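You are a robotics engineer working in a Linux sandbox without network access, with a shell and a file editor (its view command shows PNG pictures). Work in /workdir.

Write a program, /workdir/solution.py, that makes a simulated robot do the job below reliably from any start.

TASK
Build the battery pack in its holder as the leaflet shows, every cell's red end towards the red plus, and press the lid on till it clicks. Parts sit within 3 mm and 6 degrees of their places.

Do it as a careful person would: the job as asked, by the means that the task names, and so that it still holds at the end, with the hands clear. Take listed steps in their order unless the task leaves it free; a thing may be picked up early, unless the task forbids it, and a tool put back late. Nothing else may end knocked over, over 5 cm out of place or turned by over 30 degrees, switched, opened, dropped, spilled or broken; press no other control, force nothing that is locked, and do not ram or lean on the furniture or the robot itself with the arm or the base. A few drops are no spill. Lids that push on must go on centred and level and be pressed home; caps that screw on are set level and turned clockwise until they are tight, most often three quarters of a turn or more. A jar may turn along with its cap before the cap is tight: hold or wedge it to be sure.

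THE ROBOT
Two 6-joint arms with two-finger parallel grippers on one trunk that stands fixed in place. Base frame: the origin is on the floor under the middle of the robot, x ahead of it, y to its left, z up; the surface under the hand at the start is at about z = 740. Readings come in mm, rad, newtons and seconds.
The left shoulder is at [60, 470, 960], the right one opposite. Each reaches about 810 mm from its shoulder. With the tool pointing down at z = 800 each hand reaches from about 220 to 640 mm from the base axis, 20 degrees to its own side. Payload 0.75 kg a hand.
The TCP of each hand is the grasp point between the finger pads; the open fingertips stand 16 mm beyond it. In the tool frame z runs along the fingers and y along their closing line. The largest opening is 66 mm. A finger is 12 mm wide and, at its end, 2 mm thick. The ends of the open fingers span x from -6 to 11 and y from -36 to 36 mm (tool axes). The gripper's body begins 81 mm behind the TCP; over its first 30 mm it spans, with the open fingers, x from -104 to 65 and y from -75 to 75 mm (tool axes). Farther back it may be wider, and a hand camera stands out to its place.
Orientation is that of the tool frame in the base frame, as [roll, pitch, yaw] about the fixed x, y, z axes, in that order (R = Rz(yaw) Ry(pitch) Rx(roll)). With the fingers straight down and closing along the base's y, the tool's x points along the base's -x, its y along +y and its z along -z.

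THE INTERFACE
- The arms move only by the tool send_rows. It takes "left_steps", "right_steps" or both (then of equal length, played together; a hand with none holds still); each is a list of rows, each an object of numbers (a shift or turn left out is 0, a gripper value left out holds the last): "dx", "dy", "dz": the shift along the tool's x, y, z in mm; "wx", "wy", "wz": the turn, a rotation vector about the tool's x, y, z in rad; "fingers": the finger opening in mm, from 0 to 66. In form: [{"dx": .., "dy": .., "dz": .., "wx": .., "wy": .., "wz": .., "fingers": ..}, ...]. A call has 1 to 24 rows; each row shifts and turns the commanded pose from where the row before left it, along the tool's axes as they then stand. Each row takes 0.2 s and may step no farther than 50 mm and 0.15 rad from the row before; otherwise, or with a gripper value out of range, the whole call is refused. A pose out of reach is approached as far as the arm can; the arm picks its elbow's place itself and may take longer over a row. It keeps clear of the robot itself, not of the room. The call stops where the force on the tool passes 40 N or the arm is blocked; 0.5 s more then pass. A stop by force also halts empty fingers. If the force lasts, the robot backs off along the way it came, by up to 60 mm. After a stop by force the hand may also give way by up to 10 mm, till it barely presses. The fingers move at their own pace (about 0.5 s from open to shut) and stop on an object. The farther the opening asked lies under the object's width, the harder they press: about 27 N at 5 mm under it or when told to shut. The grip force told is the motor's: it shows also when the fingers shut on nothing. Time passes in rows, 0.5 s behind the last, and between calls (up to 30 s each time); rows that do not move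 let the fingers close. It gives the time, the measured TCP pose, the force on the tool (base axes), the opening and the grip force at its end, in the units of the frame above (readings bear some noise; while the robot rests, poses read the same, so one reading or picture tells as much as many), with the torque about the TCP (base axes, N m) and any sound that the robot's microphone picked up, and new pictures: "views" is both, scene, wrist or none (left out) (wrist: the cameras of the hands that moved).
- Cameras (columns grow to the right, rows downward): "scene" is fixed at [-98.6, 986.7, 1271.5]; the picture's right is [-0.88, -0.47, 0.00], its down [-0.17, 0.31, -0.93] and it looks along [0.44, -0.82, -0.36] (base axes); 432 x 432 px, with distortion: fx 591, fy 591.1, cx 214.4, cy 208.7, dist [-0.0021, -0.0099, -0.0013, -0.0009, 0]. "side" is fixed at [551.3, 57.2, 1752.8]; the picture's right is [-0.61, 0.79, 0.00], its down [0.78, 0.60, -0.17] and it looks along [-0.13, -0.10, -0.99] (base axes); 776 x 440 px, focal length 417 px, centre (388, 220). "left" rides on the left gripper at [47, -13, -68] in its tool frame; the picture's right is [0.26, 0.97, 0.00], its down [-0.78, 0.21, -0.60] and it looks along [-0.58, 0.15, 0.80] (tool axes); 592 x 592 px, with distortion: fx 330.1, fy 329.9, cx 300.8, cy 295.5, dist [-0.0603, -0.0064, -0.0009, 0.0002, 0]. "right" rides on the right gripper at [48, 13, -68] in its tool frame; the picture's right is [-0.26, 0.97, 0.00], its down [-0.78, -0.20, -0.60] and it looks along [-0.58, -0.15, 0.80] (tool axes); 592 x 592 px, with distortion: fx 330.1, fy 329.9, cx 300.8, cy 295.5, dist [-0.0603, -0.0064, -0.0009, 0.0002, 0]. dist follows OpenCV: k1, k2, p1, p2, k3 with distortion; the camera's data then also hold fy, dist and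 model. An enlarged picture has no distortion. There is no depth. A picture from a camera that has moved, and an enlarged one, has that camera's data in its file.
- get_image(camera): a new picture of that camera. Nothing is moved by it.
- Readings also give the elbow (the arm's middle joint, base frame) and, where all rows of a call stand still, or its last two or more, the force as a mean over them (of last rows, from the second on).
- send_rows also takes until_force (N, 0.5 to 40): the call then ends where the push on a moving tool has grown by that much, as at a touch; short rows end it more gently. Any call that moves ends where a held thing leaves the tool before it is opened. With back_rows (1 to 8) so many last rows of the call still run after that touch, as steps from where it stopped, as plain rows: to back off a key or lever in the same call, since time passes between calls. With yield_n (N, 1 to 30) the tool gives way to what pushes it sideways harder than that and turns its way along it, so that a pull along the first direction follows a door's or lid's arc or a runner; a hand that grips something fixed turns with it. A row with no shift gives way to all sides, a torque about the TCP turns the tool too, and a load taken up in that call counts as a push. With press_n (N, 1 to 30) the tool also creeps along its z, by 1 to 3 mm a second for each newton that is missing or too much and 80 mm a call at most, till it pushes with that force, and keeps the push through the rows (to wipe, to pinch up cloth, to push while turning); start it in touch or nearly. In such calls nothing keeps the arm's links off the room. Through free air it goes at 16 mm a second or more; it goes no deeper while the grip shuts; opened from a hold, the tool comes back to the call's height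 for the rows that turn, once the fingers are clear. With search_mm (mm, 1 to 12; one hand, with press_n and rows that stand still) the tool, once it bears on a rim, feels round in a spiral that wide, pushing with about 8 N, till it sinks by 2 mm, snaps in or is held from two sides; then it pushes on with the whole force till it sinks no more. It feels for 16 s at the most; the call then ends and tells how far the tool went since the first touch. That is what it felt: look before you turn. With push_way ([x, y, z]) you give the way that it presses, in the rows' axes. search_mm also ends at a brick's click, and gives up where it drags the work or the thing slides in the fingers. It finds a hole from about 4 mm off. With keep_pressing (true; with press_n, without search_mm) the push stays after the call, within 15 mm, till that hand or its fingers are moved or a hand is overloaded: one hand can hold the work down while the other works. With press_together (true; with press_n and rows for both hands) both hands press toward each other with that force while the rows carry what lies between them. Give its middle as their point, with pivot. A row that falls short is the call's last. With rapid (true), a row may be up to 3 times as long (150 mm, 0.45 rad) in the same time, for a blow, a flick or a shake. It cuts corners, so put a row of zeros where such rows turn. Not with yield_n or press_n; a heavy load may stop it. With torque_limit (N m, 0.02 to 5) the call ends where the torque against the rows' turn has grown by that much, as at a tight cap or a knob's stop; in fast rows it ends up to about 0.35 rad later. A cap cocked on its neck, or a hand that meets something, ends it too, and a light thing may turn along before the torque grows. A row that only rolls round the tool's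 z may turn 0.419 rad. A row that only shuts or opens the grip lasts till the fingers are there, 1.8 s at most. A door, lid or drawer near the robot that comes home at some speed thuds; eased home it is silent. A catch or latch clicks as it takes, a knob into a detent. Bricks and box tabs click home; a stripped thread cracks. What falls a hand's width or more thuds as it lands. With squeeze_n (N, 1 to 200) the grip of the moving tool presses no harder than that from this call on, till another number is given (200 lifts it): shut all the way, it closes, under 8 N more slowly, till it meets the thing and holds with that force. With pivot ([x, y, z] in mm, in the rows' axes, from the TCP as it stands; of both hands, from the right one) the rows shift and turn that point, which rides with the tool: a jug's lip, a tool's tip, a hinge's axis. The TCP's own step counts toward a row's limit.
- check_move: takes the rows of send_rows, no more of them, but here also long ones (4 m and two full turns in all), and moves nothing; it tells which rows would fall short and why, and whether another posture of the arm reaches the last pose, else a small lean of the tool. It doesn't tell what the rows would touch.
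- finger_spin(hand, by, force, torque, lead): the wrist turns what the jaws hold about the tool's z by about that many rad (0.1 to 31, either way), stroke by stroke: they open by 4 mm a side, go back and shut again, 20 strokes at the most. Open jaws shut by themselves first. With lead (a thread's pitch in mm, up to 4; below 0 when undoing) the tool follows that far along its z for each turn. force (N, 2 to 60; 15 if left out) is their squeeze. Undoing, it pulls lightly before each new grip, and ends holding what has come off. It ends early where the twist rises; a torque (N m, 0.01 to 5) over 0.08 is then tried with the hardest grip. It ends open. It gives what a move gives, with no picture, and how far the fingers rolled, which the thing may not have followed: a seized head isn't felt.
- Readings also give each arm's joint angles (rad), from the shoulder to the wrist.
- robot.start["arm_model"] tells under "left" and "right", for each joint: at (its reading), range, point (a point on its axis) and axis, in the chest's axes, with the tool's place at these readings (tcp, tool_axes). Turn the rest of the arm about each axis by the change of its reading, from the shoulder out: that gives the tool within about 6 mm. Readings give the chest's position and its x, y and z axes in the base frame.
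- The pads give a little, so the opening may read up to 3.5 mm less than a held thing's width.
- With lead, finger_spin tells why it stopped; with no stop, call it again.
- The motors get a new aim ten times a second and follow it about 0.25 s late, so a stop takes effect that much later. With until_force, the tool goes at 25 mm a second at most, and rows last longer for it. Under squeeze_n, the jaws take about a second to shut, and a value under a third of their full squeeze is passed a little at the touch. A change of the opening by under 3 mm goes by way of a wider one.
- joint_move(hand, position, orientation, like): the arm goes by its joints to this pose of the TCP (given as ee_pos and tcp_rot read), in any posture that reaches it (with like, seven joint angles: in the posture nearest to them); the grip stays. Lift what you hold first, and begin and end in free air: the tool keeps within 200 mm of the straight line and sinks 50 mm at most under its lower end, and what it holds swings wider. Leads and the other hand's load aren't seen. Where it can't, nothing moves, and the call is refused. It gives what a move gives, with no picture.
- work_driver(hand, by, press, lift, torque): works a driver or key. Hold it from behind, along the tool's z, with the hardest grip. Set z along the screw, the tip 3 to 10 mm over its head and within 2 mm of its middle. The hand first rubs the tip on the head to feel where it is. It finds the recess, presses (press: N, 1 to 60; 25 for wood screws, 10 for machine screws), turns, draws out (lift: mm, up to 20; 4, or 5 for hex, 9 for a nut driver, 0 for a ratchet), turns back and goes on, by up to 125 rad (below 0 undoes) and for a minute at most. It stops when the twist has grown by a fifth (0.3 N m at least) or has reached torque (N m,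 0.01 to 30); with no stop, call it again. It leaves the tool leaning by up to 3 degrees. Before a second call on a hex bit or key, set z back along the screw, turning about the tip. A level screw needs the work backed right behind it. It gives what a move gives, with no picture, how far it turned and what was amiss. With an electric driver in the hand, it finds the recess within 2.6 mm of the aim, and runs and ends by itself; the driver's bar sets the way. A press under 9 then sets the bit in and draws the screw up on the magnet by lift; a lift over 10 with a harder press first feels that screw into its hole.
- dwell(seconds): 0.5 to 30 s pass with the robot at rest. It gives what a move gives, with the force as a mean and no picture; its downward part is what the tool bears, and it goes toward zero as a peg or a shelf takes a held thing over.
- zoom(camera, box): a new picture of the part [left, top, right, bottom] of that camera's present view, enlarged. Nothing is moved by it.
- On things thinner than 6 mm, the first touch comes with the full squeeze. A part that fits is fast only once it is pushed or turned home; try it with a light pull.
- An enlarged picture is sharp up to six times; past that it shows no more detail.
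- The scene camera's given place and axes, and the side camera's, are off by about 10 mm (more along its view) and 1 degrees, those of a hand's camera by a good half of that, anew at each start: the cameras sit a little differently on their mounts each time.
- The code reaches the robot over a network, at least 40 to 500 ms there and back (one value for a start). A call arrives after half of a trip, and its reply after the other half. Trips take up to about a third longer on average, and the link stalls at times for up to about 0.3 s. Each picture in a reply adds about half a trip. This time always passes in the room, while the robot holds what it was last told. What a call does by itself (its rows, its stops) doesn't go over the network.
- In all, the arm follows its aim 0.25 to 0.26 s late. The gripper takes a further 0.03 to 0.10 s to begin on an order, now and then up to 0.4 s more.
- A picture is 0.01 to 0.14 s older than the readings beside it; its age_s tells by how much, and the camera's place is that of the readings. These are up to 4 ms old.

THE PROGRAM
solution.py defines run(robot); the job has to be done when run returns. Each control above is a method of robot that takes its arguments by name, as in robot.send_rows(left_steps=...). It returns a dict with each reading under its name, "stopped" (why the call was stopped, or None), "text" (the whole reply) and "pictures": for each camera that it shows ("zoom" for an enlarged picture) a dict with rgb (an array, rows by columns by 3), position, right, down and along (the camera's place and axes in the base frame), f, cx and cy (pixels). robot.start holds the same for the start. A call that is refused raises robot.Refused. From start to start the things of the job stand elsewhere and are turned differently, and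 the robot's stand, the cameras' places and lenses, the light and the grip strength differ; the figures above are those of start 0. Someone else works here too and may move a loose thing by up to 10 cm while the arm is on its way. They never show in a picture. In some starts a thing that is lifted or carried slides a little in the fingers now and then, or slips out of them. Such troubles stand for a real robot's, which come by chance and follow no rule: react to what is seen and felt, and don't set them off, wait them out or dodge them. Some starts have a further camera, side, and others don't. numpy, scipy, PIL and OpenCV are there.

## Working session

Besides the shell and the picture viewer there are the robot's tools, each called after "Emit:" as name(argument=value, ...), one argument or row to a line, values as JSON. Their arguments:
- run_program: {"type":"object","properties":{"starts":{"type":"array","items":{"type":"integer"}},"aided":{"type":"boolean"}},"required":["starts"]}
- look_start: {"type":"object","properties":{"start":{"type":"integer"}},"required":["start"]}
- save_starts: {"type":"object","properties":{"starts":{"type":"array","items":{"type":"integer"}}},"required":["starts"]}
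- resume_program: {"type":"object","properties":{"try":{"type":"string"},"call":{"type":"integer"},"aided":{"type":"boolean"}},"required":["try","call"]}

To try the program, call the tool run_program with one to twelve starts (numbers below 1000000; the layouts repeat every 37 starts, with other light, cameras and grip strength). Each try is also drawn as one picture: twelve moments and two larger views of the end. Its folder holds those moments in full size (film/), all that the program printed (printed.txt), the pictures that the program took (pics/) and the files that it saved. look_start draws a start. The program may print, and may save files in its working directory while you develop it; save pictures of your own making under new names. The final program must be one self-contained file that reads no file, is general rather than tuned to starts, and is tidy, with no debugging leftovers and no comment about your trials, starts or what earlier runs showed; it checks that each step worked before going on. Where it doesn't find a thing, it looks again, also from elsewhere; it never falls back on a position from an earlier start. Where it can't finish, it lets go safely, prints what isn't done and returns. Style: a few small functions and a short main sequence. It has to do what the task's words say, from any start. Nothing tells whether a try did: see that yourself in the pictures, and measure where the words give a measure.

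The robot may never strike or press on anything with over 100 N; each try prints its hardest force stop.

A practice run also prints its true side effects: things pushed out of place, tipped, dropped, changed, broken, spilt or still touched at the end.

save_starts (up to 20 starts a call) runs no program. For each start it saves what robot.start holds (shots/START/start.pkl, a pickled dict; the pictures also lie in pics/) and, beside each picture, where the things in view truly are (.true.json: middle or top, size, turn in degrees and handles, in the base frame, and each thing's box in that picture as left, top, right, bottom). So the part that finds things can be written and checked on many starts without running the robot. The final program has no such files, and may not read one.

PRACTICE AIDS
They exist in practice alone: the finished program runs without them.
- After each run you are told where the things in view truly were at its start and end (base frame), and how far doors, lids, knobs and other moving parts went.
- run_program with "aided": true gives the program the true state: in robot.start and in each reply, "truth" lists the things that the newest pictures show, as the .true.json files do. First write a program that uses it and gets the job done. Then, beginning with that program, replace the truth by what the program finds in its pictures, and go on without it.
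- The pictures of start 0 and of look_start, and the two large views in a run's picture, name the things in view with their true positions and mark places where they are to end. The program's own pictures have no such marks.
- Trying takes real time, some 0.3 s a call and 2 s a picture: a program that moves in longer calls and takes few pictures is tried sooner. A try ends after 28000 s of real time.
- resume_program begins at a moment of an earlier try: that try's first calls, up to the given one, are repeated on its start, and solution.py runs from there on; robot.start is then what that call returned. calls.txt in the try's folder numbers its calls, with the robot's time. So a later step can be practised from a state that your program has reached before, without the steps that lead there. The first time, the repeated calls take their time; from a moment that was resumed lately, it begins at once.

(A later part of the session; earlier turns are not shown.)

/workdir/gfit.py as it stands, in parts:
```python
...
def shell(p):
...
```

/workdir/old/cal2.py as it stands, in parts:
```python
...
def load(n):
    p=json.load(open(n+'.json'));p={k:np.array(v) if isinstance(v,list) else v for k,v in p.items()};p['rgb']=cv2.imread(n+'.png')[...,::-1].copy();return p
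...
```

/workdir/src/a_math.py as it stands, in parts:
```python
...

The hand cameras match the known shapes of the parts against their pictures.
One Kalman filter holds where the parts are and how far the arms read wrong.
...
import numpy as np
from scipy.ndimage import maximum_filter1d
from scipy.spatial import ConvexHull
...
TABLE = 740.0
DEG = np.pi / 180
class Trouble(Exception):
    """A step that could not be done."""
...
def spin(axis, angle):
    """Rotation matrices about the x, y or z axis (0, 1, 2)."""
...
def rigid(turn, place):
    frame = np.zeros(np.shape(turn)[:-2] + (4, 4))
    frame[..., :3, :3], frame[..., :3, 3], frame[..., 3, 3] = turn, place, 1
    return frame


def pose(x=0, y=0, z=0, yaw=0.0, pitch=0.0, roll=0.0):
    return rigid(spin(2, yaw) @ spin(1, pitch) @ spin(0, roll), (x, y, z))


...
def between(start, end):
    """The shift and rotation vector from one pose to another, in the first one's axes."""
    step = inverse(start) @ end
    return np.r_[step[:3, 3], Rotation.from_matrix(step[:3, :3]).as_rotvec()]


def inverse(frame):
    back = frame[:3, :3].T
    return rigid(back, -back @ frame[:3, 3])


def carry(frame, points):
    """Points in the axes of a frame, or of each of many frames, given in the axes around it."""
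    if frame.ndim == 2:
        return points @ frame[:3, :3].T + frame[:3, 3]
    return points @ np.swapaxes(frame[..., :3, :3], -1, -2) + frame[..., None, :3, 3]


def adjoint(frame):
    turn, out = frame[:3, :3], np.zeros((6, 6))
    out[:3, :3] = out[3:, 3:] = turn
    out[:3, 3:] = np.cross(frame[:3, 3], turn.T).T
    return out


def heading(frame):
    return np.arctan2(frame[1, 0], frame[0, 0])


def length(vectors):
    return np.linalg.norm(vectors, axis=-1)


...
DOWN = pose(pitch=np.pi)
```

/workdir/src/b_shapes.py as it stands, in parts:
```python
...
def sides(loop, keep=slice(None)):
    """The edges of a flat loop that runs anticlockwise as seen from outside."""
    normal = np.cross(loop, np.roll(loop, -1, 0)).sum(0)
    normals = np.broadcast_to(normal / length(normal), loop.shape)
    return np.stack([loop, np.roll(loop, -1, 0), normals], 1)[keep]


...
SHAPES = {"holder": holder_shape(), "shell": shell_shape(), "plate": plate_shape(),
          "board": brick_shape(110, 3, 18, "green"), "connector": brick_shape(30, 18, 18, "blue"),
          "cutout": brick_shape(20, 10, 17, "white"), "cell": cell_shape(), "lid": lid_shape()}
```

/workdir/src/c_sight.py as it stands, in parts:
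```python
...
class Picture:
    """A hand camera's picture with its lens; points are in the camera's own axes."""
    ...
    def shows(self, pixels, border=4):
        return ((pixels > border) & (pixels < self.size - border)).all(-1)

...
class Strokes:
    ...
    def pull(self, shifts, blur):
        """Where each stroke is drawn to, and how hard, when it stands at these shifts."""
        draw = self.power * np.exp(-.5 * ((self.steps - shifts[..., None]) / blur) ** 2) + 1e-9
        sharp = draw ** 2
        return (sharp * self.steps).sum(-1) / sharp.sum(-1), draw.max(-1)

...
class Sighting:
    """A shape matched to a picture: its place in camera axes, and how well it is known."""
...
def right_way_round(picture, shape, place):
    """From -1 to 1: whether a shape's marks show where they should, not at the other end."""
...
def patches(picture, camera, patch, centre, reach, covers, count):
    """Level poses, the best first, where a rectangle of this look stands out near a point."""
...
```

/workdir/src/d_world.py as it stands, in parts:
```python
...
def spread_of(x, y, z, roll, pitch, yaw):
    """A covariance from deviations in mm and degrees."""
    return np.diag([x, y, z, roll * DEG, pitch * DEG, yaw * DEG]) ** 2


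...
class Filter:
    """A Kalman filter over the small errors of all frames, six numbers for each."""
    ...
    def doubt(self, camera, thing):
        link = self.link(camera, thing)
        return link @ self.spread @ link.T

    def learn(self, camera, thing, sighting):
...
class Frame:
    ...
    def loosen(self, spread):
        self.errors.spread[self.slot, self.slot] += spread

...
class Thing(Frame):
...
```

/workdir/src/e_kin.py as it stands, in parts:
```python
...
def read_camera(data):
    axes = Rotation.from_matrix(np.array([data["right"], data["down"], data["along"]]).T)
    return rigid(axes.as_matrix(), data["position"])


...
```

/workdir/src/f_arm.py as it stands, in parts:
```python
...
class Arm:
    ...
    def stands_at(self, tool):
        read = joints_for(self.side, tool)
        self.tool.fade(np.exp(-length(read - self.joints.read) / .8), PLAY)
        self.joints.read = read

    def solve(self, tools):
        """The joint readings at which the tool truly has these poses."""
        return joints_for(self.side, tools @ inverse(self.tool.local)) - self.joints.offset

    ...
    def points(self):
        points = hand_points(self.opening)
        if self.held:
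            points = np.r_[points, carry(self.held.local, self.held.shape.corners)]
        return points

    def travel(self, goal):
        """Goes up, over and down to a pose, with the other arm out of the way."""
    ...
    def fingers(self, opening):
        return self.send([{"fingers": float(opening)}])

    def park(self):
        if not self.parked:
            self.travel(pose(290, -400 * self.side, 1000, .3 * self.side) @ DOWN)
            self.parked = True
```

```bash
cd /workdir && ls runs/011_start21 runs/011_start21/pics | head -20; head -5 runs/011_start21/calls.txt; df -h . | tail -1
cat > src/g_look.py <<'E'

# ---------------------------------------------------------------- looking

REST = {"holder": 0, "shell": 0, "lid": 0, "plate": 15, "board": 15, "cell": 15, "connector": 9, "cutout": 8.5}
SURE = {"holder": .45, "shell": .52, "lid": .6, "plate": .8, "board": .6, "cell": .7, "connector": .75, "cutout": .8}
ANYWHERE = spread_of(30, 30, 0, 0, 0, 20)


class View:
    """What a hand's camera shows while its arm stands still."""

    def __init__(self, arm):
        data = arm.robot.get_image(camera=arm.name)["pictures"][arm.name]
        arm.stands_at(read_camera(data) @ inverse(arm.mount))
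        self.arm, self.world, self.camera, self.picture = arm, arm.world, arm.camera, Picture(data)
        log_view(self)  # dev

    def seen(self, place):
        return inverse(self.camera.place()) @ place

    def covers(self, thing):
        others = [other for other in self.world.known() + [self.arm.tool] if other is not thing]
        return [(other.shape, self.seen(other.place()), 1.0) for other in others]

    def match(self, thing, slack=0.0):
        spread = self.world.errors.doubt(self.camera, thing) + slack
        return Sighting(self.picture, thing.shape, self.seen(thing.place()), spread, self.covers(thing))

    def track(self, thing, least, slack=None):
        """Refines the place of a thing, which may have shifted by a slack; tells if it is there."""
        best = self.match(thing)
        if slack is not None:
            shifted = self.match(thing, slack)
            if shifted.support > max(least, best.support + .05):
                log("shifted", best.support, shifted.support)  # dev
                thing.loosen(slack)
                best = shifted
        log_sight(self, thing, best, best.support > least)  # dev
        if best.support > least:
            self.world.errors.learn(self.camera, thing, best)
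        return best.support > least

    def candidates(self, thing, centre, reach, count, upright):
        """Sightings of things of one kind near a point, the best first."""
        shape, covers, found = thing.shape, self.covers(thing), []
        motion = self.camera.motion()
        for hit in patches(self.picture, self.camera.place(), shape.patch, centre, reach, covers, count):
            tries = []
            for turn in (0, np.pi) if shape.marks else (0,):
                place = self.seen(hit @ pose(yaw=turn))
                ray = inverse(place)[:3, 3] / length(place[:3, 3])
                unseen = block_diag(np.outer(ray, ray), 1, 1, 0) @ adjoint(inverse(hit @ pose(yaw=turn))) @ motion
                spread = unseen @ self.world.errors.spread @ unseen.T + upright
                spread += spread_of(3 + shape.patch[0] / 25, 2 + shape.patch[0] / 50, 0, 0, 0, 2 + 130 / shape.patch[0])
                sighting = Sighting(self.picture, shape, place, spread, covers)
                sighting.way = right_way_round(self.picture, shape, sighting.place) if shape.marks else 1
                tries.append(sighting)
            found.append(max(tries, key=lambda sighting: sighting.support + .3 * sighting.way))
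        return sorted(found, key=lambda sighting: -sighting.support)

    def find(self, kind, centre, reach=270):
        """Gives a place to each unknown thing of a kind that this picture shows."""
        wanted = [thing for thing in self.world.things if thing.kind == kind and not thing.known]
        upright = spread_of(0, 0, .7, .5, .5, 0)
        middle = np.r_[centre[:2], TABLE + REST[kind]]
        for sighting in self.candidates(wanted[0], middle, reach, len(wanted) + 2, upright) if wanted else []:
            place = self.camera.place() @ sighting.place
            plain = sighting.support > SURE[kind] and sighting.way > .3 and self.world.vacant(place)
            log_sight(self, wanted[0] if wanted else kind, sighting, plain)  # dev
            if wanted and plain:
                thing = wanted.pop(0)
                thing.put(None, pose(*place[:2, 3], middle[2], heading(place)), ANYWHERE + upright)
                self.world.errors.learn(self.camera, thing, sighting)
                thing.known = True


VIEW_TURNS = np.array([spin(2, yaw * DEG) @ spin(0, roll * DEG) @ spin(1, pitch * DEG) @ DOWN[:3, :3]
                       for yaw in range(0, 360, 20) for roll in (-30, -15, 0, 15, 30)
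                       for pitch in (-30, -15, 0, 15, 30, 45)])


def viewpoints(arm, point, distance):
    """Tool poses that have a point above the fingers in the picture, with a cost for each."""
    ray = arm.mount[:3, :3] @ (0, -.37, .93)
    tools = rigid(VIEW_TURNS, point - VIEW_TURNS @ (arm.mount[:3, 3] + distance * ray))
    cost = strain(arm.solve(tools)) + 8 * (1 + (VIEW_TURNS @ ray)[:, 2])
    cost[arm.world.headroom(carry(tools, arm.points())).min(1) < 50] = np.inf
    return tools, cost


def look_at(world, point, distance, arms):
    """Takes the arm that has the easiest view of a point there."""
    choices = []
    for arm in arms:
        tools, cost = viewpoints(arm, point, distance)
        cost += .3 * length(arm.solve(tools) - arm.joints.read) + .5 * arm.parked
        choices.append((cost.min(), arm, tools[cost.argmin()]))
    cost, arm, tool = min(choices, key=lambda choice: choice[0])
    if cost == np.inf:
        return None
    world.use(arm).travel(tool)
    return View(arm)


def meet_holder(world, arm):
    """Finds the holder with an arm whose errors are not known yet."""
    holder = world.holder
    for shift in ((0, 0), (0, 80), (0, -80), (60, 0), (-60, 0)):
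        centre = holder.place()[:3, 3] + (*shift, 0)
        view = look_at(world, centre, 330, [arm])
        if not view:
            continue
        view.track(arm.tool, .4)
        for sighting in view.candidates(holder, centre, 200, 2, spread_of(0, 0, .3, .1, .1, 0))[:1]:
            log_sight(view, holder, sighting, sighting.support > SURE["holder"])  # dev
            if sighting.support > SURE["holder"] and sighting.way > 0:
                world.errors.learn(arm.camera, holder, sighting)
                holder.known = True
                return
    raise Trouble("the holder was not found")


def calibrate(world, arm):
    """Learns an arm's errors from its fingers and from the holder, seen from many sides."""
    meet_holder(world, arm)
    visited, seen = [arm.joints.read], 0
    for opening, distance in ((20, 300), (45, 260), (66, 230), (10, 280), (35, 220), (66, 250), (66, 300), (66, 300)):
        tools, cost = viewpoints(arm, world.holder.place()[:3, 3], distance)
        apart = length((arm.solve(tools)[:, None] - visited) * (1, 1, 1, 1, 1.5, .5)).min(1)
        arm.travel(tools[(cost - 2.5 * apart.clip(None, .6 * len(visited))).argmin()])
        arm.fingers(opening)
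        view = View(arm)
        view.track(arm.tool, .4)
        seen += view.track(world.holder, .4)
        visited.append(arm.joints.read)
        if seen >= 6 and opening == 66:
            return
    if seen < 4:
        raise Trouble("the arms could not be calibrated")


SPOTS = ((-140, 0), (-30, 250), (-190, 250), (170, 240), (90, 40), (110, 380), (-110, 370), (260, 290),
         (-20, -270), (-130, -270), (60, -270), (-170, 120), (60, 150), (-170, -130))


def survey(world, kinds, spots=()):
    """Looks at these spots, and then all over the table, till the things of these kinds are known."""
    usual = [world.holder.place()[:3, 3] + (*spot, 0) for spot in SPOTS]
    for spot, distance in [(spot, 260) for spot in spots] + [(spot, far) for far in (320, 250) for spot in usual]:
        missing = [kind for kind in kinds if any(thing.kind == kind and not thing.known for thing in world.things)]
        if not missing:
            return
        view = look_at(world, spot, distance, world.arms)
        for kind in missing if view else []:
            view.find(kind, spot)
E
cat > src/f_world.py <<'E'

# ---------------------------------------------------------------- the table

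class World:
    """The things of the job, the two arms, and the room that is left between them."""

    def __init__(self, robot):
        self.errors = Filter()
        kinds = ["holder", "shell", "lid", "board", "connector", "cutout"] + 4 * ["plate"] + 9 * ["cell"]
        self.things = [Thing(self.errors, kind) for kind in kinds]
        self.holder, self.shell, self.lid = self.things[:3]
        self.holder.put(None, pose(500, 0, TABLE, -90 * DEG), spread_of(100, 100, .3, .03, .03, 20))
        self.arms = [Arm(self, robot, name) for name in SIDES]

    def known(self):
        return [thing for thing in self.things if thing.known]

    def use(self, arm):
        for other in self.arms:
            if other is not arm:
                other.park()
        return arm

    def headroom(self, points):
        """Heights over the table, over the leaflet behind the holder or the boxes beyond the tray."""
        along, across, height = np.moveaxis(carry(inverse(self.holder.place()), points.reshape(-1, 3)), -1, 0)
        leaflet = np.minimum(1.6 * (across - 100), 5 * (along + 160)).clip(0, 280)
        boxes = (5 * (along - 390)).clip(0, 80)
        return (height - np.maximum(leaflet, boxes)).reshape(points.shape[:-1])

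    def clearance(self, points, but):
        """How far points are from the table and from the known things, but for one."""
        gaps = self.headroom(points)
        for thing in self.known():
            if thing is not but:
                local = carry(inverse(thing.place()), points.reshape(-1, 3)).reshape(points.shape)
                near = ((local > thing.shape.low - 40) & (local < thing.shape.high + 12)).all(-1)
                for faces in thing.shape.faces if near.any() else []:
                    gaps[near] = np.minimum(gaps[near], (local[near] @ faces[:, :3].T + faces[:, 3]).max(1))
        return gaps

    def vacant(self, place):
        """Whether a thing may lie here: on the table, and not inside another."""
        middle = place[:3, 3]
        apart = [length(thing.place()[:2, 3] - middle[:2]) for thing in self.known() if not thing.seated]
        inside = carry(inverse(self.holder.place()), middle)[1] > -250
        return inside and self.headroom(middle) > -25 and min(apart) > 14


def strain(joints):
    """A cost that grows near the joints' limits and is endless past them."""
    spare = np.minimum(joints - LOWEST, HIGHEST - joints)
    return np.where(spare.min(-1) > 0, ((1 - spare / .5).clip(0) ** 2 @ (2, 2, 3, 1, 2, 1)), np.inf)
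E
sed -i 's/^from scipy.ndimage/from scipy.linalg import block_diag\nfrom scipy.ndimage/' src/a_math.py
cat > devlog.py <<'E'

# ---------------------------------------------------------------- dev only
import pickle, time, os, traceback, sys
np.set_printoptions(precision=2, suppress=True, linewidth=200)
class Dev: calls = 0; t = 0.0; out = None; truth = {}; views = []; t0 = time.time(); base = 0
def log(*a):
    if Dev.out is None: Dev.out = open("log.txt", "a")
    print(f"[{Dev.calls}]", *[round(x, 2) if isinstance(x, float) else x for x in a], file=Dev.out, flush=True)
def fmt(P):
    r = Rotation.from_matrix(P[:3, :3]).as_euler("xyz") / DEG
    return "(%.1f %.1f %.1f | %.1f %.1f %.1f)" % (*P[:3, 3], *r)
def log_move(arm, start, goal):
    r = arm.reply
    log(" move", arm.name, "t", r["t"], "miss mrad", (1e3 * (arm.joints.read - goal)).round().astype(int), "lag", (1e3 * (arm.joints.read - arm.aim)).round().astype(int), "F", np.round(r[arm.name + "_force"]), "step", (1e3 * (goal - start)).round().astype(int))
def log_view(view):
    view.n = Dev.calls; view.drawn = []
    log("view", view.arm.name, "tool", fmt(view.arm.tool.place()), "open", view.arm.opening)
def log_sight(view, thing, g, ok):
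    kind = thing if isinstance(thing, str) else getattr(thing, "kind", "hand")
    P = view.camera.place() @ g.place
    d = between(thing.place(), P) / [1, 1, 1, DEG, DEG, DEG] if getattr(thing, "known", kind == "hand") else ""
    log("  see" if ok else "  NOT", kind, "%.2f/%.0f" % (g.support, g.amount), "way %.1f" % getattr(g, "way", 9), fmt(P), d)
    L = []
    if hasattr(g, "strokes"):
        k = g.strokes; sh = k.slopes @ g.twist; t, w = k.pull(sh, .8)
        L = np.c_[k.middle + k.inward * sh[:, None], k.span, w].astype("f2")
    with open("sights.pkl", "ab") as f:
        pickle.dump(dict(n=view.n, arm=view.arm.name, kind=kind, ok=ok, lines=L, place=g.place, args=getattr(g, "args", None), camera=view.camera.place(), tool=view.seen(view.arm.tool.place()), opening=view.arm.opening, read=view.arm.joints.read), f)
_init = Sighting.__init__
def _sighting(self, picture, shape, place, spread, covers):
    names = {id(s): k for k, s in SHAPES.items()}
    self.args = (place, spread, [(names.get(id(s), "hand"), p.astype("f4"), m) for s, p, m in covers])
    _init(self, picture, shape, place, spread, covers)
Sighting.__init__ = _sighting
class Spy:
    def __init__(s, robot): s.__dict__.update(robot=robot, start=robot.start, Refused=robot.Refused)
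    def __getattr__(s, name):
        def call(**kw):
            r = getattr(s.robot, name)(**kw); Dev.calls += 1
            extra = [l for l in r["text"].split("\n") if l and not l.startswith(("t:", "left_", "right_", "chest", "left joints", "right joints", "truth"))]
            if extra and name != "get_image": log("TEXT", extra)
            for t in r.get("truth", []) if isinstance(r.get("truth"), list) else r.get("truth", {}).get("things", []): Dev.truth[(t["name"], Dev.calls)] = t
            return r
        return call
def checkpoint(world, tag):
    robots = [a.robot for a in world.arms]
    state = dict(spread=world.errors.spread, frames=[], arms=[], tag=tag, world={k: v for k, v in world.__dict__.items() if k not in ("errors", "things", "holder", "shell", "lid", "arms")})
    F = world.errors.frames
    for f in F:
        state["frames"].append({k: (F.index(v) if k == "parent" and v else v) for k, v in f.__dict__.items() if k not in ("errors", "shape", "slot")})
    for a in world.arms:
        state["arms"].append(dict(aim=a.aim, lag=a.lag, parked=a.parked, mount=a.mount, held=F.index(a.held) if a.held else None))
    pickle.dump(state, open(f"ck{Dev.calls}.pkl", "wb")); log("CHECKPOINT", tag, "real", round(time.time() - Dev.t0), "cpu", round(time.process_time()))
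def restore(robot, path):
    state = pickle.load(open(path, "rb")) if isinstance(path, str) else path
    for n in SIDES:
        if n not in robot.start["pictures"]: robot.start["pictures"][n] = dict(position=np.zeros(3), right=[1, 0, 0], down=[0, 1, 0], along=[0, 0, 1])
    world = World(robot); F = world.errors.frames; world.errors.spread = state["spread"]; world.__dict__.update(state["world"])
    for f, d in zip(F, state["frames"]):
        f.__dict__.update(d); f.parent = None if d["parent"] is None else F[d["parent"]]
    for a, d in zip(world.arms, state["arms"]):
        a.__dict__.update(d); a.held = None if d["held"] is None else F[d["held"]]
    return world
def report(world):
    for a in world.arms: log(a.name, "offset", (1e3 * a.joints.offset).round(), "sd", (1e3 * np.sqrt(np.diag(world.errors.spread)[a.joints.slot])).round(1), "mount", between(a.mount, a.camera.local) / [1, 1, 1, DEG, DEG, DEG], "sd", np.sqrt(np.diag(world.errors.spread)[a.camera.slot]) / [1, 1, 1, DEG, DEG, DEG])
    for t in world.things: log(t.kind, t.known, t.seated, fmt(t.place()), fmt(inverse(world.shell.place()) @ t.place()) if t.seated else "")
E
cat > mk.sh <<'E'
#!/bin/bash
# mk.sh [devmain.py] : dev build with that main; without argument the final build
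cd /workdir
if [ -n "$1" ]; then cat src/*.py devlog.py $1 > solution.py; else cat src/*.py | grep -v '# dev$' > solution.py; fi
python -c "import ast;ast.parse(open('solution.py').read())"
E
chmod +x mk.sh
cat > m1.py <<'E'
def run(robot):
    robot = Spy(robot); world = World(robot)
    try:
        for arm in world.arms: calibrate(world, arm); report(world)
        checkpoint(world, "calibrated")
        survey(world, [k for k in REST if k != "holder"])
        checkpoint(world, "surveyed")
        print("unknown", [t.kind for t in world.things if not t.known], Dev.calls)
    except Exception: print(traceback.format_exc()[-600:])
    report(world)
E
./mk.sh m1.py
```

```text
runs/011_start21:
calls.txt
film
film.png
log.pkl
pics
printed.txt
solution.py

runs/011_start21/pics:
000_left.json
000_left.png
000_right.json
000_right.png
000_scene.json
000_scene.png
000_side.json
000_side.png
002_left.json
002_left.png
1 1.9 s send_rows
2 4.4 s send_rows
3 5.0 s zoom
4 5.5 s zoom
5 6.0 s zoom
/dev/vda        252G  2.2G   79G   3% /
```

```bash
cd /workdir && mkdir -p tmp/mock && cat > mock.py <<'E'
import sys,os
os.chdir('/workdir/tmp/mock'); os.system('rm -f *')
exec(open('/workdir/solution.py').read())
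class R:
    Refused=Exception
    def __init__(s,k): s.start=pickle.load(open(f'/workdir/shots/{k}/start.pkl','rb')); s.n=0
    def send_rows(s,**k):
        s.n+=1
        if s.n>8: raise KeyboardInterrupt
        return s.start
    def get_image(s,camera): return s.start
try: run(R(int(sys.argv[1])))
except KeyboardInterrupt: pass
print(open('log.txt').read()[:3500])
E
python mock.py 0
```

```text
[1]  move right t 0.0 miss mrad [  79  490 -658    2  177  377] lag [  82  519 -666    2  184  380] F [-0.  1. -1.] step [ -79 -490  658   -2 -177 -377]
[2]  move left t 0.0 miss mrad [ 217 -145   47 -217  412 -763] lag [ 220 -159   55 -219  419 -765] F [-0. -0. -0.] step [-217  145  -47  217 -412  763]
[3] view left tool (344.9 80.2 1031.6 | 179.3 -0.4 180.0) open 65.9
[3]   see hand 0.96/50 way 9.0 (352.8 83.4 1030.5 | 179.1 -0.0 180.0) [-7.95  3.2   1.07 -0.25 -0.4  -0.03]
[3]   see holder 0.70/118 way 1.0 (486.3 -10.6 733.8 | -3.1 -0.7 -90.9) 
[4]  move left t 0.0 miss mrad [  148  -172     0  -124   527 -1196] lag [  368  -331    55  -343   946 -1961] F [-0. -0. -0.] step [-148  172    0  124 -527 1196]
[6] view left tool (355.9 81.7 1031.1 | 178.6 2.6 -179.8) open 65.9
[6]   see hand 0.96/50 way 9.0 (355.9 81.7 1031.1 | 178.6 2.7 -179.8) [-0.02 -0.    0.01 -0.02 -0.02 -0.01]
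[6]   see holder 0.70/118 way 9.0 (513.5 -4.6 740.0 | -0.0 0.0 -90.7) [ 0.   -0.04  0.04 -0.05  0.02  0.  ]
[7]  move left t 0.0 miss mrad [   75  -242    -8    44   598 -1668] lag [  443  -573    31  -290  1544 -3629] F [-0. -0. -0.] step [ -75  242    8  -44 -598 1668]
[9] view left tool (356.2 81.6 1030.9 | 178.6 2.7 -179.8) open 65.9
[9]   see hand 0.96/50 way 9.0 (356.2 81.6 1030.9 | 178.6 2.7 -179.8) [-0.01  0.    0.   -0.01 -0.01 -0.01]
[9]   see holder 0.70/118 way 9.0 (514.0 -4.8 740.0 | -0.0 0.0 -90.7) [ 0.   -0.01  0.01 -0.02  0.01  0.  ]
[11]  move left t 0.0 miss mrad [ -11 -188 -284  355  864 3251] lag [ 443 -761 -252   65 2408 -373] F [-0. -0. -0.] step [   11   188   284  -355  -864 -3251]
```

Emit:
run_program(
  starts=[0,6,18,33],
)

```text
start 0: the program ran to its end; ended at 224 s after 79 calls; force stops 0; side effects: none; picture: runs/012_start0/film.png
truly, at the start (base frame, mm): grey pack shell middle [347.0, -3.0, 746.0], turned -85.0 degrees; nickel contact plate middle [454.0, 308.0, 755.0], turned -89.0 degrees; nickel contact plate middle [455.0, 268.0, 755.0], turned -89.0 degrees; nickel contact plate middle [456.0, 228.0, 755.0], turned -89.0 degrees; nickel contact plate middle [456.0, 188.0, 755.0], turned -89.0 degrees; green guard board middle [510.0, 249.0, 755.0], turned -89.0 degrees; blue pack connector middle [358.0, 233.0, 749.0], turned 56.0 degrees; white thermal cutout middle [383.0, 326.0, 748.0], turned -137.0 degrees; lithium cell middle [413.0, -246.0, 755.0], turned -85.0 degrees; lithium cell middle [420.0, -330.0, 755.0], turned 95.0 degrees; lithium cell middle [450.0, -242.0, 755.0], turned -85.0 degrees; lithium cell middle [458.0, -326.0, 755.0], turned -85.0 degrees; lithium cell middle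 [488.0, -239.0, 755.0], turned 95.0 degrees; lithium cell middle [496.0, -323.0, 755.0], turned -85.0 degrees; lithium cell middle [526.0, -235.0, 755.0], turned 95.0 degrees; lithium cell middle [534.0, -319.0, 755.0], turned -85.0 degrees
truly, at the end (base frame, mm): grey pack shell middle [347.0, -3.0, 746.0], turned -85.0 degrees; nickel contact plate middle [454.0, 308.0, 755.0], turned -89.0 degrees; nickel contact plate middle [455.0, 268.0, 755.0], turned -89.0 degrees; nickel contact plate middle [456.0, 228.0, 755.0], turned -89.0 degrees; nickel contact plate middle [456.0, 188.0, 755.0], turned -89.0 degrees; green guard board middle [510.0, 249.0, 755.0], turned -89.0 degrees; blue pack connector middle [358.0, 233.0, 749.0], turned 56.0 degrees; white thermal cutout middle [383.0, 326.0, 748.0], turned -137.0 degrees; lithium cell middle [413.0, -246.0, 755.0], turned -85.0 degrees; lithium cell middle [420.0, -330.0, 755.0], turned 95.0 degrees; lithium cell middle [450.0, -242.0, 755.0], turned -85.0 degrees; lithium cell middle [458.0, -326.0, 755.0], turned -85.0 degrees; lithium cell middle [488.0, -239.0, 755.0], turned 95.0 degrees; lithium cell middle [496.0, -323.0, 755.0], turned -85.0 degrees; lithium cell middle [526.0, -235.0, 755.0], turned 95.0 degrees; lithium cell middle [534.0, -319.0, 755.0], turned -85.0 degrees
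unknown [] 79

start 6: the program ran to its end; ended at 310 s after 119 calls; force stops 0; side effects: none; picture: runs/012_start6/film.png
truly, at the start (base frame, mm): grey pack shell middle [357.0, 49.0, 746.0], turned -99.0 degrees; nickel contact plate middle [425.0, 365.0, 755.0], turned -81.0 degrees; nickel contact plate middle [431.0, 325.0, 755.0], turned -81.0 degrees; nickel contact plate middle [438.0, 286.0, 755.0], turned -81.0 degrees; nickel contact plate middle [444.0, 246.0, 755.0], turned -81.0 degrees; green guard board middle [489.0, 314.0, 755.0], turned -81.0 degrees; blue pack connector middle [617.0, 203.0, 749.0], turned 62.0 degrees; white thermal cutout middle [539.0, 230.0, 748.0], turned -115.0 degrees; lithium cell middle [446.0, -181.0, 755.0], turned -82.0 degrees; lithium cell middle [458.0, -264.0, 755.0], turned 98.0 degrees; lithium cell middle [484.0, -176.0, 755.0], turned -82.0 degrees; lithium cell middle [496.0, -259.0, 755.0], turned -82.0 degrees; lithium cell middle [521.0, -170.0, 755.0], turned 98.0 degrees; lithium cell middle [534.0, -253.0, 755.0], turned -82.0 degrees; lithium cell middle [559.0, -165.0, 755.0], turned 98.0 degrees; lithium cell middle [571.0, -248.0, 755.0], turned -82.0 degrees
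truly, at the end (base frame, mm): grey pack shell middle [357.0, 49.0, 746.0], turned -99.0 degrees; nickel contact plate middle [425.0, 365.0, 755.0], turned -81.0 degrees; nickel contact plate middle [431.0, 325.0, 755.0], turned -81.0 degrees; nickel contact plate middle [438.0, 286.0, 755.0], turned -81.0 degrees; nickel contact plate middle [444.0, 246.0, 755.0], turned -81.0 degrees; green guard board middle [489.0, 314.0, 755.0], turned -81.0 degrees; blue pack connector middle [617.0, 203.0, 749.0], turned 62.0 degrees; white thermal cutout middle [539.0, 230.0, 748.0], turned -115.0 degrees; lithium cell middle [446.0, -181.0, 755.0], turned -82.0 degrees; lithium cell middle [458.0, -264.0, 755.0], turned 98.0 degrees; lithium cell middle [484.0, -176.0, 755.0], turned -82.0 degrees; lithium cell middle [496.0, -259.0, 755.0], turned -82.0 degrees; lithium cell middle [521.0, -170.0, 755.0], turned 98.0 degrees; lithium cell middle [534.0, -253.0, 755.0], turned -82.0 degrees; lithium cell middle [559.0, -165.0, 755.0], turned 98.0 degrees; lithium cell middle [571.0, -248.0, 755.0], turned -82.0 degrees
unknown ['connector', 'cell'] 119

start 18: the program ran to its end; ended at 212 s after 87 calls; force stops 0; side effects: none; picture: runs/012_start18/film.png
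truly, at the start (base frame, mm): grey pack shell middle [363.0, 108.0, 746.0], turned -83.0 degrees; nickel contact plate middle [474.0, 427.0, 755.0], turned -97.0 degrees; nickel contact plate middle [469.0, 388.0, 755.0], turned -97.0 degrees; nickel contact plate middle [464.0, 348.0, 755.0], turned -97.0 degrees; nickel contact plate middle [459.0, 308.0, 755.0], turned -97.0 degrees; green guard board middle [521.0, 361.0, 755.0], turned -97.0 degrees; blue pack connector middle [322.0, 334.0, 749.0], turned 13.0 degrees; white thermal cutout middle [371.0, 380.0, 748.0], turned -88.0 degrees; lithium cell middle [464.0, -114.0, 755.0], turned -90.0 degrees; lithium cell middle [464.0, -198.0, 755.0], turned 90.0 degrees; lithium cell middle [502.0, -114.0, 755.0], turned -90.0 degrees; lithium cell middle [502.0, -198.0, 755.0], turned -90.0 degrees; lithium cell middle [540.0, -113.0, 755.0], turned 90.0 degrees; lithium cell middle [540.0, -197.0, 755.0], turned -90.0 degrees; lithium cell middle [578.0, -113.0, 755.0], turned 90.0 degrees; lithium cell middle [578.0, -197.0, 755.0], turned -90.0 degrees
truly, at the end (base frame, mm): grey pack shell middle [363.0, 108.0, 746.0], turned -83.0 degrees; nickel contact plate middle [474.0, 427.0, 755.0], turned -97.0 degrees; nickel contact plate middle [469.0, 388.0, 755.0], turned -97.0 degrees; nickel contact plate middle [464.0, 348.0, 755.0], turned -97.0 degrees; nickel contact plate middle [459.0, 308.0, 755.0], turned -97.0 degrees; green guard board middle [521.0, 361.0, 755.0], turned -97.0 degrees; blue pack connector middle [322.0, 334.0, 749.0], turned 13.0 degrees; white thermal cutout middle [371.0, 380.0, 748.0], turned -88.0 degrees; lithium cell middle [464.0, -114.0, 755.0], turned -90.0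 degrees; lithium cell middle [464.0, -198.0, 755.0], turned 90.0 degrees; lithium cell middle [502.0, -114.0, 755.0], turned -90.0 degrees; lithium cell middle [502.0, -198.0, 755.0], turned -90.0 degrees; lithium cell middle [540.0, -113.0, 755.0], turned 90.0 degrees; lithium cell middle [540.0, -197.0, 755.0], turned -90.0 degrees; lithium cell middle [578.0, -113.0, 755.0], turned 90.0 degrees; lithium cell middle [578.0, -197.0, 755.0], turned -90.0 degrees
unknown [] 87

start 33: the program ran to its end; ended at 265 s after 95 calls; force stops 0; side effects: none; picture: runs/012_start33/film.png
truly, at the start (base frame, mm): grey pack shell middle [409.0, -61.0, 746.0], turned -114.0 degrees; nickel contact plate middle [549.0, 278.0, 755.0], turned -95.0 degrees; nickel contact plate middle [546.0, 238.0, 755.0], turned -95.0 degrees; nickel contact plate middle [542.0, 198.0, 755.0], turned -95.0 degrees; nickel contact plate middle [538.0, 158.0, 755.0], turned -95.0 degrees; green guard board middle [598.0, 213.0, 755.0], turned -95.0 degrees; blue pack connector middle [440.0, 249.0, 749.0], turned -8.0 degrees; white thermal cutout middle [357.0, 99.0, 748.0], turned 50.0 degrees; lithium cell middle [407.0, -266.0, 755.0], turned -89.0 degrees; lithium cell middle [408.0, -350.0, 755.0], turned 91.0 degrees; lithium cell middle [445.0, -266.0, 755.0], turned -89.0 degrees; lithium cell middle [446.0, -350.0, 755.0], turned -89.0 degrees; lithium cell middle [483.0, -265.0, 755.0], turned 91.0 degrees; lithium cell middle [484.0, -349.0, 755.0], turned -89.0 degrees; lithium cell middle [521.0, -265.0, 755.0], turned 91.0 degrees; lithium cell middle [522.0, -349.0, 755.0], turned -89.0 degrees
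truly, at the end (base frame, mm): grey pack shell middle [409.0, -61.0, 746.0], turned -114.0 degrees; nickel contact plate middle [549.0, 278.0, 755.0], turned -95.0 degrees; nickel contact plate middle [546.0, 238.0, 755.0], turned -95.0 degrees; nickel contact plate middle [542.0, 198.0, 755.0], turned -95.0 degrees; nickel contact plate middle [538.0, 158.0, 755.0], turned -95.0 degrees; green guard board middle [598.0, 213.0, 755.0], turned -95.0 degrees; blue pack connector middle [440.0, 249.0, 749.0], turned -8.0 degrees; white thermal cutout middle [357.0, 99.0, 748.0], turned 50.0 degrees; lithium cell middle [407.0, -266.0, 755.0], turned -89.0 degrees; lithium cell middle [408.0, -350.0, 755.0], turned 91.0 degrees; lithium cell middle [445.0, -266.0, 755.0], turned -89.0 degrees; lithium cell middle [446.0, -350.0, 755.0], turned -89.0 degrees; lithium cell middle [483.0, -265.0, 755.0], turned 91.0 degrees; lithium cell middle [484.0, -349.0, 755.0], turned -89.0 degrees; lithium cell middle [521.0, -265.0, 755.0], turned 91.0 degrees; lithium cell middle [522.0, -349.0, 755.0], turned -89.0 degrees
unknown [] 95
```

```bash
cd /workdir; git add -A >/dev/null; git commit -qm wip; grep -v " move\| view" runs/012_start0/log.txt | cut -c1-170 | head -120
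```

```text
[3]   see hand 0.91/50 way 9.0 (469.7 64.7 975.6 | -165.5 -14.4 -123.4) [-7.97  3.18  1.09 -0.27 -0.42 -0.06]
[3]   see holder 0.76/172 way 1.0 (493.7 -10.0 742.4 | -2.5 -1.2 -90.8) 
[7]   see hand 0.78/54 way 9.0 (427.8 32.4 950.1 | -180.0 -30.6 -20.4) [-0.09 -0.    0.02  0.07  0.01  0.04]
[7]   see holder 0.75/195 way 9.0 (510.7 -0.2 737.5 | -0.4 0.8 -91.0) [-2.88 -0.86 -2.49 -0.43  0.76  0.43]
[12]   see hand 0.96/53 way 9.0 (459.8 71.7 891.4 | -163.9 -28.3 -87.7) [ 0.06  0.01 -0.02 -0.02  0.02  0.01]
[12]   see holder 0.76/176 way 9.0 (515.6 0.4 740.0 | -0.1 -0.0 -89.5) [ 0.35 -0.08  0.01 -0.1  -0.01 -0.03]
[15]   see hand 0.97/50 way 9.0 (474.2 111.2 839.1 | -141.3 -38.7 -126.5) [ 0.01  0.01  0.05 -0.02  0.01 -0.01]
[15]   see holder 0.71/230 way 9.0 (517.3 0.5 740.6 | 0.2 -0.2 -89.3) [ 0.8   0.72  0.62  0.22 -0.16  0.08]
[19]   see hand 0.65/49 way 9.0 (383.4 83.4 881.4 | 139.8 -38.0 26.0) [ 0.04  0.01  0.02 -0.01 -0.01 -0.04]
[19]   see holder 0.67/183 way 9.0 (516.7 2.4 739.6 | -0.0 0.1 -89.1) [ 0.6  -0.61 -0.41 -0.02  0.07 -0.03]
[24]   see hand 0.91/55 way 9.0 (471.1 26.1 870.0 | -165.6 -13.8 -84.2) [-0.06  0.02  0.04 -0.    0.01  0.  ]
[24]   see holder 0.76/160 way 9.0 (513.4 0.0 740.2 | 0.0 0.1 -89.5) [-0.34 -0.08  0.15  0.02  0.07 -0.08]
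[27]   see hand 0.93/50 way 9.0 (488.1 86.2 894.6 | -148.5 -12.8 -147.1) [ 0.05 -0.02 -0.04 -0.01  0.    0.  ]
[27]   see holder 0.74/198 way 9.0 (516.0 1.6 740.1 | 0.0 -0.0 -89.2) [ 0.    0.57  0.1   0.03 -0.04  0.03]
[27] left offset [  1.   0.   4. -52. -25.  24.] sd [27.1  2.6  3.6  1.1  0.9  3.4] mount [-0.79 -5.37 -6.14  0.53 -0.14 -0.01] sd [0.17 0.1  0.12 0.05 0.09 0.05]
[27] right offset [0. 0. 0. 0. 0. 0.] sd [40. 40. 40. 40. 40. 40.] mount [0. 0. 0. 0. 0. 0.] sd [4.  4.  4.  0.6 0.6 0.6]
[27] holder True False (513.9 0.2 740.0 | -0.0 -0.0 -89.4) 
[27] shell False False (0.0 0.0 0.0 | 0.0 0.0 0.0) 
[27] lid False False (0.0 0.0 0.0 | 0.0 0.0 0.0) 
[27] board False False (0.0 0.0 0.0 | 0.0 0.0 0.0) 
[27] connector False False (0.0 0.0 0.0 | 0.0 0.0 0.0) 
[27] cutout False False (0.0 0.0 0.0 | 0.0 0.0 0.0) 
[27] plate False False (0.0 0.0 0.0 | 0.0 0.0 0.0) 
[27] plate False False (0.0 0.0 0.0 | 0.0 0.0 0.0) 
[27] plate False False (0.0 0.0 0.0 | 0.0 0.0 0.0) 
[27] plate False False (0.0 0.0 0.0 | 0.0 0.0 0.0) 
[27] cell False False (0.0 0.0 0.0 | 0.0 0.0 0.0) 
[27] cell False False (0.0 0.0 0.0 | 0.0 0.0 0.0) 
[27] cell False False (0.0 0.0 0.0 | 0.0 0.0 0.0) 
[27] cell False False (0.0 0.0 0.0 | 0.0 0.0 0.0) 
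[27] cell False False (0.0 0.0 0.0 | 0.0 0.0 0.0) 
[27] cell False False (0.0 0.0 0.0 | 0.0 0.0 0.0) 
[27] cell False False (0.0 0.0 0.0 | 0.0 0.0 0.0) 
[27] cell False False (0.0 0.0 0.0 | 0.0 0.0 0.0) 
[27] cell False False (0.0 0.0 0.0 | 0.0 0.0 0.0) 
[31]   see hand 0.85/48 way 9.0 (470.3 -33.8 975.6 | 165.2 -13.7 104.0) [ 1.91  4.42 -0.12 -0.21 -0.09  0.1 ]
[31]   see holder 0.74/191 way 1.0 (511.1 -20.5 734.9 | 1.1 -2.8 -89.3) [20.7  -3.01 -5.12  1.14 -2.82  0.13]
[36]   see hand 0.88/52 way 9.0 (434.3 -42.4 946.9 | 179.9 -30.4 20.0) [-0.11 -0.01  0.07  0.01 -0.02 -0.03]
[36]   see holder 0.74/169 way 9.0 (511.9 -7.5 740.3 | -0.0 -0.3 -90.4) [ 2.14  3.71  0.23 -0.03 -0.34 -0.33]
[41]   see hand 0.84/53 way 9.0 (461.3 -68.6 903.6 | 163.0 -29.3 88.1) [ 0.01 -0.01 -0.04 -0.03 -0.03  0.  ]
[41]   see holder 0.75/181 way 9.0 (511.2 -4.7 741.1 | 0.3 0.2 -90.2) [ 1.1   1.03  1.06  0.29  0.18 -0.28]
[44]   see hand 0.89/49 way 9.0 (471.0 -112.5 843.0 | 140.6 -38.4 126.4) [-0.02  0.01  0.03  0.   -0.03  0.01]
[44]   see holder 0.71/224 way 9.0 (509.0 -6.6 740.5 | 0.1 -0.2 -90.3) [ 1.48  0.6   0.43  0.11 -0.17 -0.21]
[48]   see hand 0.84/50 way 9.0 (466.1 -69.0 929.4 | -179.5 14.8 -119.4) [-0.06 -0.   -0.03 -0.01 -0.01 -0.01]
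[48]   see holder 0.75/137 way 9.0 (508.4 -7.2 739.4 | 0.1 -0.3 -90.3) [ 2.25  0.21 -0.65  0.09 -0.26 -0.13]
[52]   see hand 0.83/53 way 9.0 (415.2 -61.5 836.4 | 141.4 -37.7 86.6) [-0.06  0.01  0.03 -0.   -0.01 -0.01]
[52]   see holder 0.60/180 way 9.0 (506.7 -7.3 739.3 | -0.3 -0.2 -90.1) [ 1.23 -0.58 -0.8  -0.25 -0.2   0.15]
[58]   see hand 0.79/48 way 9.0 (498.8 -72.4 897.5 | -179.4 -29.8 80.2) [ 0.    0.01 -0.    0.   -0.01  0.02]
[58]   see holder 0.75/199 way 9.0 (507.9 -3.7 740.5 | -0.1 0.0 -90.2) [-1.11 -0.44  0.38 -0.11  0.01 -0.1 ]
[58] left offset [ 11.  -1.   6. -51. -25.  21.] sd [1.5 2.4 3.3 1.1 0.9 3. ] mount [-0.86 -5.37 -6.13  0.53 -0.1  -0.02] sd [0.16 0.1  0.12 0.05 0.09 0.05]
[58] right offset [ -4.  -1.  -3.  39. -22.  10.] sd [1.5 2.6 3.6 1.  0.8 3. ] mount [-3.62  2.31  1.78 -0.05 -0.08 -0.2 ] sd [0.13 0.1  0.1  0.05 0.07 0.04]
[58] holder True False (508.9 -4.1 740.1 | 0.0 -0.0 -90.1) 
[58] shell False False (0.0 0.0 0.0 | 0.0 0.0 0.0) 
[58] lid False False (0.0 0.0 0.0 | 0.0 0.0 0.0) 
[58] board False False (0.0 0.0 0.0 | 0.0 0.0 0.0) 
[58] connector False False (0.0 0.0 0.0 | 0.0 0.0 0.0) 
[58] cutout False False (0.0 0.0 0.0 | 0.0 0.0 0.0) 
[58] plate False False (0.0 0.0 0.0 | 0.0 0.0 0.0) 
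[58] plate False False (0.0 0.0 0.0 | 0.0 0.0 0.0) 
[58] plate False False (0.0 0.0 0.0 | 0.0 0.0 0.0) 
[58] plate False False (0.0 0.0 0.0 | 0.0 0.0 0.0) 
[58] cell False False (0.0 0.0 0.0 | 0.0 0.0 0.0) 
[58] cell False False (0.0 0.0 0.0 | 0.0 0.0 0.0) 
[58] cell False False (0.0 0.0 0.0 | 0.0 0.0 0.0) 
[58] cell False False (0.0 0.0 0.0 | 0.0 0.0 0.0) 
[58] cell False False (0.0 0.0 0.0 | 0.0 0.0 0.0) 
[58] cell False False (0.0 0.0 0.0 | 0.0 0.0 0.0) 
[58] cell False False (0.0 0.0 0.0 | 0.0 0.0 0.0) 
[58] cell False False (0.0 0.0 0.0 | 0.0 0.0 0.0) 
[58] cell False False (0.0 0.0 0.0 | 0.0 0.0 0.0) 
[58] CHECKPOINT calibrated real 165 cpu 4
[60]   see shell 0.52/303 way 1.0 (346.9 1.9 736.4 | 0.3 -0.6 -85.0) 
[60]   NOT shell 0.11/277 way 0.1 (213.7 0.2 741.1 | 0.3 -0.2 -1.2) 
[60]   NOT shell 0.07/194 way 0.0 (141.0 56.3 741.5 | -0.0 -0.1 101.5) 
[60]   NOT lid 0.45/86 way 0.4 (341.9 -4.6 739.3 | -0.1 0.0 -85.0) 
[60]   NOT lid 0.15/56 way 1.0 (149.6 61.1 739.8 | -0.0 -0.0 101.0) 
[60]   NOT lid 0.07/55 way 1.0 (110.7 -39.8 740.1 | 0.0 -0.1 -129.8) 
[60]   NOT plate 0.49/11 way 1.0 (177.3 113.0 755.0 | -0.0 0.0 89.9) 
[60]   NOT plate 0.47/8 way 1.0 (175.7 -72.7 755.1 | -0.0 -0.0 89.0) 
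[60]   NOT plate 0.47/14 way 1.0 (452.7 68.5 755.0 | -0.0 0.0 90.0) 
[60]   NOT plate 0.46/12 way 1.0 (193.7 45.1 755.0 | -0.0 0.0 165.6) 
[60]   NOT plate 0.45/12 way 1.0 (515.7 102.2 755.0 | 0.0 -0.0 -0.0) 
[60]   NOT plate 0.44/14 way 1.0 (473.1 102.2 755.0 | -0.0 0.0 179.8) 
[60]   NOT board 0.30/15 way 1.0 (477.9 -217.5 755.0 | 0.0 -0.0 100.0) 
[60]   NOT board 0.28/14 way 1.0 (406.9 -254.3 755.0 | 0.0 0.0 91.8) 
[60]   NOT board 0.21/15 way 1.0 (516.8 -218.1 755.0 | -0.0 -0.0 104.0) 
[60]   see cell 0.85/12 way 1.0 (490.8 -234.5 755.0 | -0.0 0.1 95.6) 
[60]   see cell 0.83/12 way 1.0 (452.7 -238.4 754.9 | -0.0 -0.0 -84.5) 
[60]   see cell 0.80/11 way 1.0 (414.6 -241.7 754.9 | -0.0 0.0 -85.5) 
[60]   NOT cell 0.19/13 way 1.0 (523.1 -217.0 755.0 | -0.0 -0.0 123.7) 
[60]   NOT connector 0.36/7 way 1.0 (524.2 -185.7 749.0 | 0.0 0.0 2.5) 
[60]   NOT connector 0.29/7 way 1.0 (521.5 -223.8 749.1 | -0.0 -0.0 144.4) 
[60]   NOT connector 0.26/7 way 1.0 (507.8 -206.1 749.0 | 0.0 -0.0 109.3) 
[60]   NOT cutout 0.51/5 way 1.0 (486.1 -190.2 748.5 | -0.0 0.0 0.4) 
[60]   NOT cutout 0.50/5 way 1.0 (522.3 -186.9 748.5 | -0.0 0.0 0.7) 
[60]   NOT cutout 0.23/5 way 1.0 (273.3 -117.5 748.5 | -0.0 -0.0 81.4) 
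[64]   NOT lid 0.24/91 way 0.8 (476.7 222.6 739.5 | 0.2 -0.1 -88.9) 
[64]   NOT lid 0.13/49 way 1.0 (621.4 284.2 740.0 | -0.0 -0.0 -167.7) 
[64]   NOT lid 0.09/17 way 1.0 (725.0 172.0 740.0 | -0.0 0.0 -38.9) 
[64]   see plate 0.99/13 way 1.0 (456.6 272.4 755.0 | -0.0 0.0 1.2) 
[64]   see plate 0.98/13 way 1.0 (455.9 312.3 755.0 | 0.0 -0.0 1.2) 
[64]   see plate 0.98/14 way 1.0 (458.5 192.7 755.0 | -0.0 0.0 1.3) 
[64]   see plate 0.98/13 way 1.0 (457.5 232.6 755.0 | -0.0 0.0 1.2) 
[64]   NOT plate 0.69/13 way 1.0 (512.4 229.9 755.0 | -0.0 -0.0 91.4) 
[64]   NOT plate 0.68/12 way 1.0 (511.4 272.9 755.0 | -0.0 -0.0 91.4) 
[64]   see board 0.65/22 way 1.0 (512.0 253.7 755.0 | -0.0 -0.0 91.3) 
[64]   NOT board 0.16/11 way 1.0 (460.5 193.3 755.0 | -0.0 0.0 0.6) 
[64]   NOT board 0.16/11 way 1.0 (458.1 272.9 755.0 | -0.0 -0.0 1.7) 
[64]   NOT cell 0.29/20 way 0.3 (364.5 244.0 755.0 | 0.0 -0.0 -125.1) 
[64]   NOT cell 0.08/11 way 1.0 (465.6 390.0 755.0 | 0.0 -0.0 -131.8) 
[64]   NOT cell 0.07/8 way 0.8 (722.8 154.0 754.9 | -0.0 0.0 -16.4) 
[64]   NOT cell 0.07/13 way 0.4 (436.1 386.1 755.0 | -0.0 -0.0 -15.9) 
[64]   NOT cell 0.06/12 way 0.9 (285.0 375.1 755.0 | 0.0 -0.0 -123.3) 
[64]   see connector 0.87/10 way 1.0 (360.6 238.1 749.1 | 0.0 0.0 55.4) 
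[64]   NOT connector 0.34/4 way 1.0 (722.9 152.3 749.0 | -0.0 0.0 146.2) 
[64]   NOT connector 0.14/7 way 1.0 (273.4 345.7 749.0 | -0.0 -0.0 72.1) 
[64]   see cutout 0.96/6 way 1.0 (385.5 331.0 748.5 | 0.0 0.0 43.3) 
[64]   NOT cutout 0.67/6 way 1.0 (504.7 134.7 748.5 | -0.0 -0.0 0.1) 
[64]   NOT cutout 0.38/4 way 1.0 (276.6 362.2 748.5 | -0.0 -0.0 84.1) 
[66]   NOT lid 0.44/38 way 1.0 (116.2 371.5 740.0 | 0.0 -0.0 -90.2) bash: git: command not found
bash: git: command not found
```

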